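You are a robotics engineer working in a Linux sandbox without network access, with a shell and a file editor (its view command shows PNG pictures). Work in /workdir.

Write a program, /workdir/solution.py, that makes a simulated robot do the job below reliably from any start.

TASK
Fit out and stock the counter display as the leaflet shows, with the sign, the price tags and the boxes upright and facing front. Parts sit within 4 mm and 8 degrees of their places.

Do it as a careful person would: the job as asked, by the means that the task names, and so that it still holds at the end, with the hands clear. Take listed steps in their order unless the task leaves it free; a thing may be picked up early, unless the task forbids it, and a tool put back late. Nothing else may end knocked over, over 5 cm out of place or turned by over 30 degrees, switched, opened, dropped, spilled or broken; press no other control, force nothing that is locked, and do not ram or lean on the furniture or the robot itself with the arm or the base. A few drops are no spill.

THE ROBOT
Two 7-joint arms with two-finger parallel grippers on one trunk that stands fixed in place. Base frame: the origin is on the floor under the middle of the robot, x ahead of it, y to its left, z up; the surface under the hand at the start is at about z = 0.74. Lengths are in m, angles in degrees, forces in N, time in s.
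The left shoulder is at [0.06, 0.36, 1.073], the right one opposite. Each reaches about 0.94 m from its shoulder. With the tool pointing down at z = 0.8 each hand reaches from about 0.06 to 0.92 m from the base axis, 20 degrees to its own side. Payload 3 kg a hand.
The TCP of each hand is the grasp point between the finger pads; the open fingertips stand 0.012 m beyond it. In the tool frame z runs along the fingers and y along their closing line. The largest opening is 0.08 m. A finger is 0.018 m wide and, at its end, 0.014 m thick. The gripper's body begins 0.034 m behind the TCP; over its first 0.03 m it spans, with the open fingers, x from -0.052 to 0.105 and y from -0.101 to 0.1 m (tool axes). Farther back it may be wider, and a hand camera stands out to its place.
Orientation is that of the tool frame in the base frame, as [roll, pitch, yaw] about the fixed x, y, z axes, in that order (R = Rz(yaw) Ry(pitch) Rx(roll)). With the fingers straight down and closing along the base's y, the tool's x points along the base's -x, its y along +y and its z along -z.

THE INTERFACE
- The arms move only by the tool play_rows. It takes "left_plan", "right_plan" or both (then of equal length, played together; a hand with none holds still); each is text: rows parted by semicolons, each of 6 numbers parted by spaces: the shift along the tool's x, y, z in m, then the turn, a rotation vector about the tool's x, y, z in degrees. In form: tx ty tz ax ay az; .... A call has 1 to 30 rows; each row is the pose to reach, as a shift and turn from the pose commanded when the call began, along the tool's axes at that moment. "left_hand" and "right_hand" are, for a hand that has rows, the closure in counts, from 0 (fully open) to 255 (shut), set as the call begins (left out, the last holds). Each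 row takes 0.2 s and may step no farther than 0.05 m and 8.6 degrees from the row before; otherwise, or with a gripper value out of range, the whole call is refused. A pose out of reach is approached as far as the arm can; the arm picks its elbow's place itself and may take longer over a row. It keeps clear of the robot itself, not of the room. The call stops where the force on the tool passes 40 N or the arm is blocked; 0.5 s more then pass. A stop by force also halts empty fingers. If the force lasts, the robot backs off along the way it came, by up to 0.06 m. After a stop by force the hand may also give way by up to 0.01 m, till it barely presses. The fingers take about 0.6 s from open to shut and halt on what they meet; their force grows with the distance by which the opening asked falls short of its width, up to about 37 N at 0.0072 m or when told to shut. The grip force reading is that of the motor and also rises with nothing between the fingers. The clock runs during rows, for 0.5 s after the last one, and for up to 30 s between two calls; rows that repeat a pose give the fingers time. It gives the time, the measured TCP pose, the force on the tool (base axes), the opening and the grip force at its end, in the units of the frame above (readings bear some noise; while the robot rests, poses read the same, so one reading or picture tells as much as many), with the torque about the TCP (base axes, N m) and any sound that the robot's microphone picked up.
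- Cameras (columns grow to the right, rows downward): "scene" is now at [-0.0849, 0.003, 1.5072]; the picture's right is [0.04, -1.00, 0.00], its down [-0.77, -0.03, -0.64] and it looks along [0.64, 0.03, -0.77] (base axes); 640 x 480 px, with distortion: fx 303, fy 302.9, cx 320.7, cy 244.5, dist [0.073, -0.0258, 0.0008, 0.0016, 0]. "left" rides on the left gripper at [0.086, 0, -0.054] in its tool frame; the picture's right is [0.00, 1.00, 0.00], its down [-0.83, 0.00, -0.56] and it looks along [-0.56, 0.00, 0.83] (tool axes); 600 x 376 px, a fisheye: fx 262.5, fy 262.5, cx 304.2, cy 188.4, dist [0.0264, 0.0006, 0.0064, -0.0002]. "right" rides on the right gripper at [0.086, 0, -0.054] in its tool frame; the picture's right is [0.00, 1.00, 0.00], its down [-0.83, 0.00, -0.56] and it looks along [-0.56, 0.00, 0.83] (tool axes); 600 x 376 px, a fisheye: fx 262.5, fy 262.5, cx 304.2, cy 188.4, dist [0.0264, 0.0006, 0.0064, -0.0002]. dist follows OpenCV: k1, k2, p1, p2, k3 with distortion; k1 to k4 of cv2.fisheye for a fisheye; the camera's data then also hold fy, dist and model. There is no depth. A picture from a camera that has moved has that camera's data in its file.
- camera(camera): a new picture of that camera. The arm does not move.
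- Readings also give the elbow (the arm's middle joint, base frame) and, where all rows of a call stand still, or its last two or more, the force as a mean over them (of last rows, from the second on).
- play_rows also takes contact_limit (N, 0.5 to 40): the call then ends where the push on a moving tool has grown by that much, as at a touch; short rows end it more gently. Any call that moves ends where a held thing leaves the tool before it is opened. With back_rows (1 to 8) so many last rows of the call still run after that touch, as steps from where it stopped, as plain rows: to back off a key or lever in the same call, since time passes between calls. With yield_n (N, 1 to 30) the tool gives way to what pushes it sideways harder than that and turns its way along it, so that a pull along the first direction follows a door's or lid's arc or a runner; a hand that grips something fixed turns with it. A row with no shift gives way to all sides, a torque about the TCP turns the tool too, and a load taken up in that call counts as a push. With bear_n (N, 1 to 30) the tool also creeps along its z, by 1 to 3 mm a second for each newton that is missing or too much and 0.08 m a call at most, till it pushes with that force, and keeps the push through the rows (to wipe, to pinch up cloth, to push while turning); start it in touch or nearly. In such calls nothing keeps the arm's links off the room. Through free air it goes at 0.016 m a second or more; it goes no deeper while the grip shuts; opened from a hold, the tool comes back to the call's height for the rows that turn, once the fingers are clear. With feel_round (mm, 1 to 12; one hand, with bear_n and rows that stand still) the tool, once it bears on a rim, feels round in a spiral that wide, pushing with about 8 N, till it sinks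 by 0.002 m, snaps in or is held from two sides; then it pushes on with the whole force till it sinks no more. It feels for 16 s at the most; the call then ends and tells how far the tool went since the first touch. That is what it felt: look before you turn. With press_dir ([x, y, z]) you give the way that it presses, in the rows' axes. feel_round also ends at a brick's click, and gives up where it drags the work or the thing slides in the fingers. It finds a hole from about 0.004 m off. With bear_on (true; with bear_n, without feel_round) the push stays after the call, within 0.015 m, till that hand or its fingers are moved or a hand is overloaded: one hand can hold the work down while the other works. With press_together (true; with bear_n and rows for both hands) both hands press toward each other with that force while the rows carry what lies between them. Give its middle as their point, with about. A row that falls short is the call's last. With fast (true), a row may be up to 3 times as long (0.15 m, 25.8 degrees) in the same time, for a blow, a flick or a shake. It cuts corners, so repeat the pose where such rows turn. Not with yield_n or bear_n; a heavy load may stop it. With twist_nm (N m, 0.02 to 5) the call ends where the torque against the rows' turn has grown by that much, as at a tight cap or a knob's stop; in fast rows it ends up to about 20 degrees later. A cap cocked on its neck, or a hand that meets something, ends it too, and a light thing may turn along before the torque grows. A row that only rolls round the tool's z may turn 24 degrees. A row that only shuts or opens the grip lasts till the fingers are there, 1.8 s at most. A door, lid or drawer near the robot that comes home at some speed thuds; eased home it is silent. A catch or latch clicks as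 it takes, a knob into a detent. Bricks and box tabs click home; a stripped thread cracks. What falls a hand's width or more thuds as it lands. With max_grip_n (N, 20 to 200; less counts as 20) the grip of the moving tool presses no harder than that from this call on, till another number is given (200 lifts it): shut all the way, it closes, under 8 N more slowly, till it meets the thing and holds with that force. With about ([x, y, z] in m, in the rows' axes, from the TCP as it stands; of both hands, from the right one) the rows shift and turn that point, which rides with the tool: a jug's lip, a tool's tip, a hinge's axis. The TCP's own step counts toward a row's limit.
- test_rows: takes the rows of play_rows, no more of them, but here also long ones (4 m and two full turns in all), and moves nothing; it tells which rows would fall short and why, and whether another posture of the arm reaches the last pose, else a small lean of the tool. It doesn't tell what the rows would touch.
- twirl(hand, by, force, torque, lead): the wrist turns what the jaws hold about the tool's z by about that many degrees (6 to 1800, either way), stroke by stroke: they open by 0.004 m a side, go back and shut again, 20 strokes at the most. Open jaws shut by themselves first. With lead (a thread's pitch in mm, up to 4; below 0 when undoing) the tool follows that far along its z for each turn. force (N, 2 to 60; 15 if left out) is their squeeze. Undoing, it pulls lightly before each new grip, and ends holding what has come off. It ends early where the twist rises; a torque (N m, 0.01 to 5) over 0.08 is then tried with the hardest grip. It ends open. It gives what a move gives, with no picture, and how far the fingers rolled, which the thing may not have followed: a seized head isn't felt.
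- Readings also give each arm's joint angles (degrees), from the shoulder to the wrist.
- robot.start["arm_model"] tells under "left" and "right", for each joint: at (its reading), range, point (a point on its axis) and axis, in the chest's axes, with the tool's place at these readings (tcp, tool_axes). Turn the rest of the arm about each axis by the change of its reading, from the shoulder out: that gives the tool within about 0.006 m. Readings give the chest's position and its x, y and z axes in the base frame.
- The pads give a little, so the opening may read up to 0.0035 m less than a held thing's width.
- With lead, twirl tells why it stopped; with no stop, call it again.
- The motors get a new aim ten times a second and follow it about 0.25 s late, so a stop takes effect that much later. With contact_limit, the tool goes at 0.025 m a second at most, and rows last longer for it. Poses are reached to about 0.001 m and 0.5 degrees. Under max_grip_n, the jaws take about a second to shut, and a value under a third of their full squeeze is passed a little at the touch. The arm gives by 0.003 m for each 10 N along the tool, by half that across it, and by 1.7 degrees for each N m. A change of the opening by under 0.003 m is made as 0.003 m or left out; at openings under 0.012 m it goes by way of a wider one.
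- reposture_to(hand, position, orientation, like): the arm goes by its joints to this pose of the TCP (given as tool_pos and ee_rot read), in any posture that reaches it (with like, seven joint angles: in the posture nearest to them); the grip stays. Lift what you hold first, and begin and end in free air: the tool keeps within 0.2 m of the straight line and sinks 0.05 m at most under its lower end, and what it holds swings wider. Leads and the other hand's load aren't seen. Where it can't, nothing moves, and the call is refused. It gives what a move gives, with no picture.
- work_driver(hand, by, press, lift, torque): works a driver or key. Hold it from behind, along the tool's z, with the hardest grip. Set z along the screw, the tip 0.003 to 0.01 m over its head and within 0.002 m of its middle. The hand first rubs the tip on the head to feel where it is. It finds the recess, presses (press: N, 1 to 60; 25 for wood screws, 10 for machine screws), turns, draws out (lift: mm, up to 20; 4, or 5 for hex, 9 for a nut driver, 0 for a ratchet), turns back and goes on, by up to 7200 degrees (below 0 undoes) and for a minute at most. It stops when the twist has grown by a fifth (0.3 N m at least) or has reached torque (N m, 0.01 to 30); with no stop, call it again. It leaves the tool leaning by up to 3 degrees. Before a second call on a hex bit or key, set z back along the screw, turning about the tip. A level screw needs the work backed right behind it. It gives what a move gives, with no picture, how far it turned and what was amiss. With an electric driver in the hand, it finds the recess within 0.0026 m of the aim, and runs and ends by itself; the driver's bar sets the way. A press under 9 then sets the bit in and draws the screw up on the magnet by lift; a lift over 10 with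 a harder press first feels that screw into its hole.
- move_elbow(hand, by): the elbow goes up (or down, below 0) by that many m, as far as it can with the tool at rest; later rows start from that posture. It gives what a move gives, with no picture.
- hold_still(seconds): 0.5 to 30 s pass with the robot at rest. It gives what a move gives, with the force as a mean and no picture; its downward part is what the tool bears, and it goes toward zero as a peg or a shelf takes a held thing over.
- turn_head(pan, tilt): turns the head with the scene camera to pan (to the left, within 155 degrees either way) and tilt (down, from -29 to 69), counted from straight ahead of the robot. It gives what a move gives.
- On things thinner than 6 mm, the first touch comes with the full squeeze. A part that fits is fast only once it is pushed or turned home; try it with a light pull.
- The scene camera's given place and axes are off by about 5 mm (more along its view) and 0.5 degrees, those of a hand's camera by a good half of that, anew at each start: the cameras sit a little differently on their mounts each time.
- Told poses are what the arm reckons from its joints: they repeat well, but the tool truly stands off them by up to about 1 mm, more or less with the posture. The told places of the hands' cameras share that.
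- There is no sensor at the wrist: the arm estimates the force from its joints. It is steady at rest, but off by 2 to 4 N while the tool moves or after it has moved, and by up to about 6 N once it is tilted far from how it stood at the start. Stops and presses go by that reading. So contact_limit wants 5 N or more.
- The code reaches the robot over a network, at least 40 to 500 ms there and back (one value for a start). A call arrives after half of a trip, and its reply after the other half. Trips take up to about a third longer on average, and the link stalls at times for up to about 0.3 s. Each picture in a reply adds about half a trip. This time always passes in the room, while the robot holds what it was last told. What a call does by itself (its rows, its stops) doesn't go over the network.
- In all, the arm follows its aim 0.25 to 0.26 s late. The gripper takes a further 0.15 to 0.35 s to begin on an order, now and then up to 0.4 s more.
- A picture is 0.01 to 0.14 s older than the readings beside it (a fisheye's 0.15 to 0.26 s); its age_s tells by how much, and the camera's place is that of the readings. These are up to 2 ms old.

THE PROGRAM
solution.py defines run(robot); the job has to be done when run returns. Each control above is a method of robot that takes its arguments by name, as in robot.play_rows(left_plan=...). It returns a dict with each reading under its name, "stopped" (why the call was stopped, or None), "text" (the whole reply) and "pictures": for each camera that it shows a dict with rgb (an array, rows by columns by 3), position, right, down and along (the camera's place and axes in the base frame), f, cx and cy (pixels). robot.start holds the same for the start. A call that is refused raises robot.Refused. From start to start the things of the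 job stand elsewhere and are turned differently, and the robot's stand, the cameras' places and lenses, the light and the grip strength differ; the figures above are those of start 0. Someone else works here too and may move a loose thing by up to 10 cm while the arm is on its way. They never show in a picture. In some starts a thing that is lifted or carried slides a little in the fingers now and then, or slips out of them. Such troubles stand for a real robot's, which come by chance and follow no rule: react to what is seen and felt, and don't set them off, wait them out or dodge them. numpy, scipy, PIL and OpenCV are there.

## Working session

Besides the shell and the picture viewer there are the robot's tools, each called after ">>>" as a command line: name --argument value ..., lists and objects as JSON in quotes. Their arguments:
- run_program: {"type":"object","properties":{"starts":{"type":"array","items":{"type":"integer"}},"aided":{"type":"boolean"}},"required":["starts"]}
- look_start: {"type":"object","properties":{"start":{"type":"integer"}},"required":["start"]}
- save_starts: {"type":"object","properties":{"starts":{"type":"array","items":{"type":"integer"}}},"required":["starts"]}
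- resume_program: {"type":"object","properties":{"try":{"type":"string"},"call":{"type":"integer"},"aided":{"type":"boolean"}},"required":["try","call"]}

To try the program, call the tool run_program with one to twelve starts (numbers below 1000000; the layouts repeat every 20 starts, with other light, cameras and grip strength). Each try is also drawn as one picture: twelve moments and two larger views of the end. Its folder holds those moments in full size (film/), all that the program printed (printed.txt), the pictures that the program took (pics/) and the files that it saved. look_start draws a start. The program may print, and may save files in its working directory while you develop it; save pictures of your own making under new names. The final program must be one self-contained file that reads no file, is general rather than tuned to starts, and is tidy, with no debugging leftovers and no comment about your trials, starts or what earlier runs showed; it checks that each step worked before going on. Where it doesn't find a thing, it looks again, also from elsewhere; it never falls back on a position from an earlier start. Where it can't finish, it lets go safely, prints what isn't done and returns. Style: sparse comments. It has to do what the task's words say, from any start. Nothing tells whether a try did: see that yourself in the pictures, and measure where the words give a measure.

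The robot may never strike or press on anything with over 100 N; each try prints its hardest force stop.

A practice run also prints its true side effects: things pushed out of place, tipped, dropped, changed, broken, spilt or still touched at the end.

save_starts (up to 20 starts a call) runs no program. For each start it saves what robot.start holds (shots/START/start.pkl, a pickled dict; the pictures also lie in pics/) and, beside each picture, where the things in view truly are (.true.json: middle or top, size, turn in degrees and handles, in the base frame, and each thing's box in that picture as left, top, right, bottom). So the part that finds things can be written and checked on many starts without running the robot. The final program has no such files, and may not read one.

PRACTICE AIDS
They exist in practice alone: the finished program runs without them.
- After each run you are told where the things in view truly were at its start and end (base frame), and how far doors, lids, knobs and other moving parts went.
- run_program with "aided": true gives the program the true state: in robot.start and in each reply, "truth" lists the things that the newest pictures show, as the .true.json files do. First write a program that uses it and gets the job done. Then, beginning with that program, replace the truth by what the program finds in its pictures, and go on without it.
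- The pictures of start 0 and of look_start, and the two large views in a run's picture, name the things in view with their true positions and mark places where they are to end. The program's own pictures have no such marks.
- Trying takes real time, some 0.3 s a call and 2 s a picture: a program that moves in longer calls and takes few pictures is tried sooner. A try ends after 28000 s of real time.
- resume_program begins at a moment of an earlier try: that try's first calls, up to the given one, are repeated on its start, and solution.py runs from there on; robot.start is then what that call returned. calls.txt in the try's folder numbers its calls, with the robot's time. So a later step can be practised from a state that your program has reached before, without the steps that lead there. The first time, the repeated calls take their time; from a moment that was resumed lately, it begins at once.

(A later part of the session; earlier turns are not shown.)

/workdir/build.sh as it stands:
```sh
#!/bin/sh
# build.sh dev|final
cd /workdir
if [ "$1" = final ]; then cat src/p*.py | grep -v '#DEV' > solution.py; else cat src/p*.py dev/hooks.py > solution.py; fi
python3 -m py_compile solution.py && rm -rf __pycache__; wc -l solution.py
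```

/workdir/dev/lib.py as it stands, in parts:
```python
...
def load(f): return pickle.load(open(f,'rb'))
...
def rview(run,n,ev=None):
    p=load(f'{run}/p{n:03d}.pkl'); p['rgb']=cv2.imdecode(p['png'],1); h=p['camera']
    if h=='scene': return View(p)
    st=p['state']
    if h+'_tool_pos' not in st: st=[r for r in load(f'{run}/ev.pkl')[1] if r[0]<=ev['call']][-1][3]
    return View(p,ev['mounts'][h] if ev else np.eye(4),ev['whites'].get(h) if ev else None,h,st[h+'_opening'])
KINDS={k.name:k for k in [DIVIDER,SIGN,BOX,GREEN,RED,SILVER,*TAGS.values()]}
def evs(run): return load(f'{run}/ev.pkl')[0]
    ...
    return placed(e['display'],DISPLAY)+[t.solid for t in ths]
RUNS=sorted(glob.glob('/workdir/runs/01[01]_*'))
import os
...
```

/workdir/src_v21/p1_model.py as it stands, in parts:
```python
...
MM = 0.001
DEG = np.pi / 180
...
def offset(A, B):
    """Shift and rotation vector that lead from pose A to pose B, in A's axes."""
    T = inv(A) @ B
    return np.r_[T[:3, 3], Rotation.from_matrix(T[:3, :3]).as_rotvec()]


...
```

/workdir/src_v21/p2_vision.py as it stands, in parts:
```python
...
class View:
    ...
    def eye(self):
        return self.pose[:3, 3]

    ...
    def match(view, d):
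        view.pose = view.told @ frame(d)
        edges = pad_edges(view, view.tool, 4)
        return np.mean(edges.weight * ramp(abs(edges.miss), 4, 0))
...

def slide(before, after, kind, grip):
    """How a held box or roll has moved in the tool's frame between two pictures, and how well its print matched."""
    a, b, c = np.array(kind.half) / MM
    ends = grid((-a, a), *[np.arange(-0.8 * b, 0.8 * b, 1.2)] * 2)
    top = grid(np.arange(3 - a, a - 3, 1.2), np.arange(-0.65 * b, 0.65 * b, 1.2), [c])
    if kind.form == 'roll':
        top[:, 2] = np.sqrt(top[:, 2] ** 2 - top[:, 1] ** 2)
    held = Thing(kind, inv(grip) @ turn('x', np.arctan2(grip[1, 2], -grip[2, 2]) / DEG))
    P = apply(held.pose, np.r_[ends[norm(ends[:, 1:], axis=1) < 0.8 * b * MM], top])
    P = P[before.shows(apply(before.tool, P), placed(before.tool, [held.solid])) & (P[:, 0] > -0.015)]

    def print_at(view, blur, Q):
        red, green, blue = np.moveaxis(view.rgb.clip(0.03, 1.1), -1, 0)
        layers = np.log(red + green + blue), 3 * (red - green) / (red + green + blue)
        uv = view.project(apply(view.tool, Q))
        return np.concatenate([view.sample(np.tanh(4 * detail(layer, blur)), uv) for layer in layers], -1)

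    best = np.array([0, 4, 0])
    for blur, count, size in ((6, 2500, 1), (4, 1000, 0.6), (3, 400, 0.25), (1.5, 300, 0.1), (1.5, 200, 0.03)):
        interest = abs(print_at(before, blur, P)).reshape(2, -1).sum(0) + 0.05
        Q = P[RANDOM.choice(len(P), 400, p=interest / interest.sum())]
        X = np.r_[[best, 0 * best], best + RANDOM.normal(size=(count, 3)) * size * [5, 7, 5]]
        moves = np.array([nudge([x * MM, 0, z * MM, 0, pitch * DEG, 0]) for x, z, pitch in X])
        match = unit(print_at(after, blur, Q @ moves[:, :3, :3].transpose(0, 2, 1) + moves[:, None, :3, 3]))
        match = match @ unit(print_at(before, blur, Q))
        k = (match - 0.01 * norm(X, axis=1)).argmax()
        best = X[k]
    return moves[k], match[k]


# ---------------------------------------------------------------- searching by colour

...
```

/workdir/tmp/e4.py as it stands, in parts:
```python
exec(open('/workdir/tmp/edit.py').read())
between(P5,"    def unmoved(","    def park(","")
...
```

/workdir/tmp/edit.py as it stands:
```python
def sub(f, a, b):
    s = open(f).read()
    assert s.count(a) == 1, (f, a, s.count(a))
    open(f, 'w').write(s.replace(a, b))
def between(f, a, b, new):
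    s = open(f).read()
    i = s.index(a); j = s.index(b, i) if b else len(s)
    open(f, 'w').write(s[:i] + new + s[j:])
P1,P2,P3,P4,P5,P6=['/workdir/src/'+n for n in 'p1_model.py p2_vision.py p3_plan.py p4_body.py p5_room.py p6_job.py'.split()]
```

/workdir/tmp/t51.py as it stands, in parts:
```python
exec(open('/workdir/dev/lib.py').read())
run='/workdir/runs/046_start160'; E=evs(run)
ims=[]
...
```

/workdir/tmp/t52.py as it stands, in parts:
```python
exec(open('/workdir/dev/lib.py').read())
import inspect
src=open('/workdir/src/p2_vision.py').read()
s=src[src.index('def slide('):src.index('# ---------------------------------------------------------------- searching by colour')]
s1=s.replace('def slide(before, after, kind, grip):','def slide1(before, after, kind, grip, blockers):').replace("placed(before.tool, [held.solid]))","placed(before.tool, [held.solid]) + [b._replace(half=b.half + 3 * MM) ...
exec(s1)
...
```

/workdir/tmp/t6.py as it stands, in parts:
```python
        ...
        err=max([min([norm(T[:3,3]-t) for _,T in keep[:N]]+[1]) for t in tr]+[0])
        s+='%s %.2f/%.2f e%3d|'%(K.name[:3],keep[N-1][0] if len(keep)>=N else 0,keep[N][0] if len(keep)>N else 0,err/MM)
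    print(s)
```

```bash
cd /workdir; cat > tmp/t53.py <<'E'
import pickle,numpy as np,sys
np.set_printoptions(precision=1,suppress=True,linewidth=200)
O=sum([pickle.load(open('/workdir/tmp/sl_%s.pkl'%n,'rb')) for n in sys.argv[1:]],[])
print(len(O))
for k in ('box','green roll','red roll','silver roll'):
    o=[x for x in O if x[2]==k]; print(k,len(o),np.percentile([x[4] for x in o],[2,10,50])*100,np.percentile([x[5] for x in o],[2,10,50])*100)
big=lambda d: np.linalg.norm(d[:2])>1.5 or abs(d[2])>1.5
for x in O:
    if big(x[6]) or big(x[7]) or x[5]<0.62 or (abs(x[8][0])>2.5).any(): print(x[0],x[1],x[2],'%.0f m%.2f %.2f'%x[3:6],x[6],x[7],'|',*x[8])
E
python3 tmp/t53.py 041 046
```

```text
618
box 199 [70.1 90.4 96.5] [73.5 90.6 96.3]
green roll 146 [44.1 54.5 81.9] [44.6 61.1 84.6]
red roll 136 [71.3 77.4 89.4] [67.3 77.9 89.3]
silver roll 137 [58.9 79.2 91.6] [59.6 77.  91.5]
041_start130 94 green roll -46 m0.51 0.44 [0.1 0.1 0.2] [0.1 0.2 0.1] | [nan nan nan] [nan nan nan] [nan nan nan]
041_start130 105 red roll -65 m0.96 0.95 [0. 0. 0.] [-0. -0. -0.] | [-3.   1.1  0.2] [-3.   1.1  0.2] [-3.1  1.1  0.1]
041_start130 106 red roll -65 m0.84 0.82 [ 0.2 -0.2 -0.2] [0.1 0.  0.1] | [-2.7  0.   0.4] [-2.5 -0.2  0. ] [-2.6  0.1  0.5]
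041_start131 83 box -32 m0.86 0.84 [-0.   2.2  1.8] [-0.   2.2  1.8] | [ 0.   1.  -0.2] [0.1 1.  3. ] [0.1 1.  3. ]
041_start131 103 green roll -49 m0.75 0.78 [0.2 0.  2.9] [ 0.2 -0.1  2.9] | [nan nan nan] [nan nan nan] [nan nan nan]
041_start131 141 silver roll -51 m0.92 0.91 [-0.2 -0.9  2.6] [-0.4 -0.8  2.6] | [-0.1 -0.5 -2.2] [-0.1 -0.5 -0.9] [-0.2 -0.5 -0.7]
041_start131 142 silver roll -51 m0.85 0.85 [-0.4 -2.3  5.4] [-0.2 -1.6  6.5] | [-0.1  2.4 -4.5] [-0.   1.9 -2. ] [ 0.3  1.6 -0.4]
041_start133 174 box -81 m0.70 0.74 [0.1 0.8 1.7] [0.3 0.8 2.6] | [-0.7  0.2 -0.7] [-1.1  0.2 -2.2] [-1.4  0.2 -3.6]
041_start134 84 green roll -37 m0.61 0.56 [0.1 1.2 3. ] [ 0.2 -0.2  1.6] | [nan nan nan] [nan nan nan] [nan nan nan]
041_start134 101 red roll -68 m0.87 0.88 [-0.2  0.1  4.5] [-0.3  0.2  4.7] | [nan nan nan] [nan nan nan] [nan nan nan]
041_start134 102 red roll -68 m0.61 0.58 [-1.5  5.2 14.7] [-1.5  3.2 11.5] | [nan nan nan] [nan nan nan] [nan nan nan]
041_start135 72 box -32 m0.27 0.37 [4.7 5.  0.4] [ 4.3  6.7 -1.5] | [nan nan nan] [nan nan nan] [nan nan nan]
041_start135 73 box -32 m0.20 0.22 [  2.  -11.3   6.4] [  2.2 -11.6   6.6] | [nan nan nan] [nan nan nan] [nan nan nan]
041_start135 96 green roll -39 m0.75 0.79 [ 0.3 -0.5  1.9] [ 0.4 -0.6  1.8] | [nan nan nan] [nan nan nan] [nan nan nan]
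041_start135 109 green roll -85 m0.56 0.62 [0. 0. 0.] [-1.   1.   0.6] | [nan nan nan] [nan nan nan] [nan nan nan]
041_start135 115 red roll 70 m0.93 0.95 [-0.1 -0.  -0. ] [-0. -0. -0.] | [-3.1 -0.5  1. ] [-3.  -0.5  0.9] [-3.1 -0.5  0.9]
041_start135 132 silver roll -68 m0.89 0.88 [-0.   0.3  2.7] [-0.1  0.5  2.8] | [-0.  -0.3 -2.8] [ 0.2 -0.1  0.6] [ 0.2 -0.1  0.9]
041_start135 133 silver roll -68 m0.79 0.81 [0.  0.  2.8] [-0.1  1.   4.2] | [-0.3  0.8 -2.9] [-0.1 -0.9 -0.1] [-0.1 -2.3  2.1]
041_start136 90 green roll -41 m0.50 0.61 [ 0.1 -0.1 -0. ] [ 0.1  0.1 -0. ] | [nan nan nan] [nan nan nan] [nan nan nan]
041_start137 86 green roll -42 m0.63 0.57 [0.2 0.1 0.3] [0.2 0.1 0.2] | [nan nan nan] [nan nan nan] [nan nan nan]
041_start137 116 silver roll -56 m0.79 0.78 [-0.5  2.  11.9] [-0.5  1.6 11.4] | [ -1.9   0.2 -10.8] [-0.6 -0.1  2.7] [-0.6 -0.1  1.8]
041_start137 117 silver roll -56 m0.70 0.67 [-1.7  1.2 15.6] [-1.6  1.  15.5] | [  0.3   8.3 -13.2] [-0.8 -0.3  0.2] [-0.7 -0.1  0. ]
041_start140 119 silver roll 55 m0.34 0.42 [  0.5 -10.4  -1.3] [  0.5 -10.8  -2.1] | [-0.   0.3 -9.6] [ -2.5   0.8 -20.9] [ -2.5   0.9 -22.1]
041_start140 120 silver roll 55 m0.75 0.74 [-1.  -7.7  2.3] [-1.1 -7.7  2.3] | [ 0.9 -6.2 -9.8] [ -0.1  -9.2 -14.4] [  0.   -9.2 -14.4]
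041_start143 87 green roll -40 m0.62 0.55 [0. 0. 0.] [ 0.1 -0.  -0.1] | [nan nan nan] [nan nan nan] [nan nan nan]
046_start150 88 green roll -39 m0.47 0.42 [-0.   0.3 -0.1] [ 1.1 -4.1 -1.6] | [nan nan nan] [nan nan nan] [nan nan nan]
046_start150 118 silver roll 68 m0.74 0.70 [-0.5 -0.3  2.2] [-0.6  0.1  2.6] | [ 1.8 -1.1 -2.2] [ 2.   0.2 -0.3] [2.2 0.6 0.4]
046_start150 136 silver roll 29 m0.78 0.75 [-2.2  0.2  1.3] [-2.3 -0.1  1. ] | [-1.6  0.2 -0.6] [0.5 0.3 0. ] [ 0.6  0.2 -0.4]
046_start151 68 box -33 m0.89 0.89 [-0.  -0.4  2.5] [ 0.1 -1.   1.9] | [-2.6 -0.4 -4.4] [-1.7 -0.4 -3.5] [-1.8 -0.4 -4.3]
046_start151 89 green roll -41 m0.55 0.58 [0. 0. 0.] [ 0.   0.1 -0.2] | [nan nan nan] [nan nan nan] [nan nan nan]
046_start151 118 silver roll -67 m0.94 0.93 [-0.3  0.2  1.9] [ 0.1 -0.5  1.4] | [-0.5  0.2 -2.9] [-0.6  0.2 -0.4] [-0.3  0.2 -1.8]
046_start151 119 silver roll -67 m0.74 0.76 [-0.5 -0.3  1.6] [-0.6 -0.2  1.6] | [-0.2  0.2 -3. ] [-0.6 -0.7 -1.7] [-0.7 -0.7 -1.7]
046_start151 137 silver roll -22 m0.88 0.90 [-0.2  1.   2.3] [-0.2  0.7  2.1] | [-1.8  0.2 -3.2] [-1.8 -0.4 -1.3] [-1.8 -0.2 -1.7]
046_start153 77 box -33 m0.85 0.87 [0.1 1.6 1.4] [0.2 1.5 1.4] | [0.7 0.  0.3] [0.9 0.  2.7] [0.9 0.  2.6]
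046_start153 83 box -85 m0.97 0.98 [ 0.4 -0.6  0.9] [ 0.3 -0.4  0.7] | [-2.4 -1.5 -6.9] [-1.7 -1.5 -6.2] [-1.9 -1.5 -6.2]
046_start153 84 box -85 m0.93 0.94 [ 0.5 -0.7  1.6] [ 0.9 -1.1  1.1] | [ -2.9   0.8 -12. ] [ -1.8   0.8 -10.5] [ -1.7   0.8 -11.5]
046_start153 105 green roll -46 m0.63 0.59 [0.  0.6 0.1] [-0.1  0.6 -0.2] | [nan nan nan] [nan nan nan] [nan nan nan]
046_start154 107 green roll -87 m0.33 0.56 [-0.2 -0.3 -0.2] [ 0.7 -1.7 -0.7] | [nan nan nan] [nan nan nan] [nan nan nan]
046_start154 113 red roll -65 m0.86 0.89 [0. 0. 0.] [0. 0. 0.] | [ 2.5 -1.6  0.5] [ 2.5 -1.6  0.5] [ 2.5 -1.6  0.5]
046_start155 75 box -32 m0.89 0.88 [0.1 1.9 1.7] [0.1 2.  1.8] | [ 0.8 -0.7  0.5] [ 1.  -0.7  3.4] [ 1.  -0.7  3.5]
046_start155 125 silver roll -51 m0.88 0.86 [-0.   1.5  1.4] [0.1 1.3 1.4] | [ 0.6 -0.3  0.3] [ 0.7 -0.6  3. ] [ 0.8 -0.5  2.8]
046_start155 131 red roll 32 m0.81 0.75 [-0.1  0.4  2.9] [0.  0.2 2.9] | [nan nan nan] [nan nan nan] [nan nan nan]
046_start156 86 green roll -41 m0.49 0.53 [-0.3  1.3  0.6] [-0.2  1.2  0.5] | [nan nan nan] [nan nan nan] [nan nan nan]
046_start156 98 green roll -36 m0.50 0.49 [-0.8 -0.5  0.4] [-0.6 -1.  -0.1] | [nan nan nan] [nan nan nan] [nan nan nan]
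046_start157 96 green roll -38 m0.62 0.60 [0.  0.2 0.1] [0.1 0.3 0.2] | [nan nan nan] [nan nan nan] [nan nan nan]
046_start157 114 red roll -70 m0.70 0.58 [-0.3 -0.2  4. ] [-2.7  5.3 10.2] | [ 0.5 -4.2 -5.7] [ 0.8 -2.  -1.5] [-0.4  3.9 10. ]
046_start158 95 green roll -51 m0.33 0.34 [0. 0. 0.] [-1.3  4.1 -1. ] | [nan nan nan] [nan nan nan] [nan nan nan]
046_start158 101 green roll -34 m0.56 0.45 [-0.4 -0.2 -0.5] [-0.3  0.2 -0. ] | [nan nan nan] [nan nan nan] [nan nan nan]
046_start158 125 silver roll -49 m0.69 0.74 [-1.9  6.8  8.2] [-2.   7.4  8.8] | [-0.4 -1.3 -3.6] [-0.7 -0.2 10.3] [-0.6 -0.1 11.4]
046_start158 138 silver roll 24 m0.59 0.53 [-0.   0.3  3.9] [0.1 0.1 3.9] | [ 0.6 -0.9 -1.5] [ 0.1 -0.4  0.3] [-0.  -0.4  0.1]
046_start159 109 green roll -36 m0.58 0.59 [-0.5  0.3 -0.3] [-0.4  0.3 -0.3] | [nan nan nan] [nan nan nan] [nan nan nan]
046_start159 121 red roll -49 m0.83 0.80 [-0.5  0.3  3.5] [0.1 1.4 5.5] | [nan nan nan] [nan nan nan] [nan nan nan]
046_start159 136 silver roll -52 m0.86 0.87 [-0.6 -0.5  2.2] [-0.6 -0.5  2.2] | [-0.  1. -3.] [-0.3  0.6 -1.6] [-0.4  0.6 -1.6]
046_start159 142 red roll -25 m0.67 0.64 [-0.4  1.4  4.1] [-0.4  1.4  4. ] | [nan nan nan] [nan nan nan] [nan nan nan]
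046_start159 150 silver roll -25 m0.57 0.60 [-0.1  0.  -0. ] [-0.3  0.  -0.3] | [ 1.7 -0.2  0.1] [ 1.7 -0.2  0.1] [ 1.4 -0.2 -0. ]
046_start159 151 silver roll -25 m0.56 0.58 [-0.2 -0.  -0.2] [-0.3  0.  -0.3] | [1.2 0.7 0.4] [0.9 0.7 0.3] [0.8 0.7 0.3]
046_start163 91 green roll -44 m0.56 0.61 [0.1 0.2 0.2] [0.  0.4 0.2] | [nan nan nan] [nan nan nan] [nan nan nan]
```

```bash
cd /workdir; cat > tmp/t54.py <<'E'
exec(open('/workdir/dev/lib.py').read())
src=open('/workdir/src/p2_vision.py').read()
s=src[src.index('def slide('):src.index('# ---------------------------------------------------------------- searching by colour')]
exec(s.replace('def slide(','def slide0(').replace('return moves[k], match[k]','return moves[k], match[k], match[1]'))
exec(s.replace('def slide(','def slide1(').replace('return moves[k], match[k]','return moves[k], match[k], match[1]').replace('0.01 * norm(X, axis=1)','norm(X * [0.03, 0.012, 0.01], axis=1)'))
cases=[('046_start160',94),('046_start160',93),('046_start150',136),('046_start158',125),('041_start137',117),('046_start157',114),('041_start134',102),('046_start153',84),('041_start140',120),('041_start131',142),('046_start155',75)]
for run,pic in cases:
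    run='/workdir/runs/'+run; E=evs(run)
    e=[e for e in E if e['what']=='watch' and e['pic']==pic][0]; g=[x for x in E if x['what']=='gripped' and x['pic']<pic][-1]
    k=KINDS[e['kind']]; gv=rview(run,g['pic'],g); v=rview(run,pic,e); print(run[-12:],pic,k.name)
    for f in (slide0,slide1):
        print('   ',*['%s %.2f/%.2f'%((offset(np.eye(4),m)/[MM,MM,MM,DEG,DEG,DEG])[[0,2,4]].round(1),a,b) for m,a,b in [f(gv,v,k,g['grip']) for _ in range(5)]])
E
python3 tmp/t54.py
```

```text
046_start160 94 green roll
    [-0.2 -0.  -0.2] 0.38/0.38 [-0.3  0.  -0.3] 0.30/0.30 [3.  0.2 4.2] 0.50/0.45 [2.8 0.3 4.2] 0.51/0.40 [3.2 0.1 4.8] 0.56/0.46
    [0. 0. 0.] 0.39/0.39 [0. 0. 0.] 0.46/0.46 [0. 0. 0.] 0.42/0.42 [-0.1 -0.3 -0.4] 0.46/0.45 [-0.4 -0.2 -0.2] 0.34/0.31
046_start160 93 green roll
    [0. 0. 0.] 0.55/0.55 [ 0.4 -0.   0.2] 0.49/0.46 [ 0.3 -0.   0.2] 0.49/0.48 [ 2.3 -0.3  3.2] 0.68/0.62 [ 1.9 -0.   2.7] 0.58/0.53
    [0. 0. 0.] 0.48/0.48 [0. 0. 0.] 0.50/0.50 [0. 0. 0.] 0.55/0.55 [0.2 0.1 0.6] 0.51/0.50 [0.2 0.  0.2] 0.58/0.57
046_start150 136 silver roll
    [-2.3  0.2  1.2] 0.80/0.01 [-2.3  0.7  1.3] 0.78/0.04 [-2.3  0.2  1.1] 0.78/0.08 [-2.2  0.4  1.2] 0.78/-0.02 [-2.2  0.4  1.3] 0.77/0.14
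    [-2.2  0.1  1.2] 0.76/0.09 [-2.  -0.   1.2] 0.78/0.14 [-2.2  0.1  1.1] 0.72/0.10 [-2.1  0.1  1.4] 0.78/0.03 [-2.2  0.5  1.4] 0.76/-0.00
046_start158 125 silver roll
    [-2.   8.   9.1] 0.72/0.04 [-1.7  6.6  8.2] 0.68/-0.02 [-1.9  7.6  8.8] 0.73/0.04 [-2.   7.2  8.4] 0.75/0.00 [-1.8  6.5  7.9] 0.68/-0.07
    [-1.1  7.2  9.5] 0.72/-0.06 [-1.3  7.2  9.4] 0.69/-0.07 [-1.5  7.1  8.7] 0.70/-0.12 [-1.2  6.4  8.5] 0.69/-0.02 [-1.8  6.7  8.2] 0.73/-0.00
041_start137 117 silver roll
    [-1.9 -6.7  6.9] 0.65/0.22 [-1.  -7.   7.3] 0.62/0.12 [-2.2 -7.   6.3] 0.60/0.09 [-0.9 -7.   7.1] 0.59/0.20 [-1.1 -7.3  6.9] 0.58/0.12
    [-1.4  0.4 15. ] 0.69/0.05 [-1.   1.  16.1] 0.75/0.08 [-0.9  0.7 15.7] 0.73/0.24 [-1.   0.4 15.3] 0.66/0.05 [-0.7 -7.   7.5] 0.62/0.19
046_start157 114 red roll
    [-3.1  5.4  9.5] 0.53/0.30 [-1.1  1.7  7.1] 0.65/0.31 [-2.4  4.7  9.3] 0.62/0.31 [-0.2 -0.2  4.1] 0.69/0.35 [-0.1  0.1  5.4] 0.72/0.37
    [-0.1 -0.3  4.3] 0.66/0.29 [ 0.1 -0.6  3.9] 0.68/0.36 [-0.1 -0.1  4.6] 0.73/0.34 [ 0.  -0.1  5. ] 0.67/0.34 [-2.8  5.6 10.8] 0.57/0.35
041_start134 102 red roll
    [-2.3  6.1 14.8] 0.57/0.19 [-0.  -1.2  5.2] 0.66/0.17 [-0.9  2.8 11.4] 0.57/0.19 [ 0.8 -2.5  4.1] 0.59/0.11 [-1.   3.8 13.3] 0.56/0.20
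    [-1.7  6.  15.5] 0.53/0.25 [-1.3  4.5 14.1] 0.55/0.23 [-1.2  4.6 14.2] 0.63/0.26 [ 0.6 -1.8  4.6] 0.72/0.25 [-1.2  4.3 13.8] 0.55/0.21
046_start153 84 box
    [ 0.7 -0.7  1.4] 0.94/0.90 [ 0.5 -0.5  1. ] 0.94/0.92 [ 0.6 -0.6  1.3] 0.95/0.93 [ 0.4 -0.5  1. ] 0.93/0.91 [ 0.5 -0.7  1.3] 0.95/0.92
    [ 0.3 -0.4  1.1] 0.93/0.89 [ 0.4 -0.4  1. ] 0.93/0.91 [ 0.3 -0.4  1.3] 0.93/0.89 [ 0.2 -0.4  1.2] 0.94/0.91 [ 0.2 -0.4  1.1] 0.94/0.92
041_start140 120 silver roll
    [-1.3 -7.5  2.4] 0.76/0.08 [-1.4 -7.6  1.9] 0.78/0.08 [-1.4 -7.6  2.2] 0.72/0.09 [-1.3 -7.7  2. ] 0.75/0.04 [-0.4 -7.9  2.3] 0.75/0.11
    [-1.1 -7.7  2.5] 0.72/0.08 [-1.  -7.7  2.3] 0.72/0.03 [-0.9 -7.7  2.3] 0.76/0.12 [-0.8 -7.8  2.5] 0.77/-0.01 [-0.7 -7.8  2.6] 0.74/0.05
041_start131 142 silver roll
    [-0.4 -2.   6.1] 0.83/-0.04 [-0.2 -1.5  6.7] 0.86/0.01 [-0.3 -1.7  6.3] 0.85/0.01 [-0.5 -1.3  6.5] 0.82/0.09 [-0.2 -1.8  6.3] 0.87/0.02
    [-0.3 -2.3  5.8] 0.84/-0.03 [-0.3 -1.4  6.7] 0.87/0.07 [-0.4 -1.1  6.9] 0.84/-0.02 [-0.2 -1.8  6.2] 0.85/0.09 [-0.3 -1.2  6.7] 0.86/0.06
046_start155 75 box
    [0.1 2.  1.7] 0.89/0.66 [0.2 1.9 1.9] 0.90/0.60 [0.2 2.1 2. ] 0.89/0.75 [0.1 2.  1.8] 0.90/0.72 [0.  2.  1.8] 0.88/0.58
    [0.1 2.1 1.8] 0.88/0.59 [0.1 1.9 1.7] 0.91/0.73 [0.  1.9 1.6] 0.90/0.70 [0.  1.8 1.5] 0.89/0.67 [0.  2.  1.7] 0.89/0.62
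```

```bash
cd /workdir; python3 - <<'E'
exec(open('/workdir/tmp/edit.py').read())
sub(P2,"k = (match - 0.01 * norm(X, axis=1)).argmax()","k = (match - norm(X * [0.03, 0.012, 0.01], axis=1)).argmax()")
E
./build.sh dev; grep -l Traceback runs/0[2-4]*/log.txt
```

```text
1922 solution.py
runs/032_start105/log.txt
runs/033_start105/log.txt
runs/039_start117/log.txt
```

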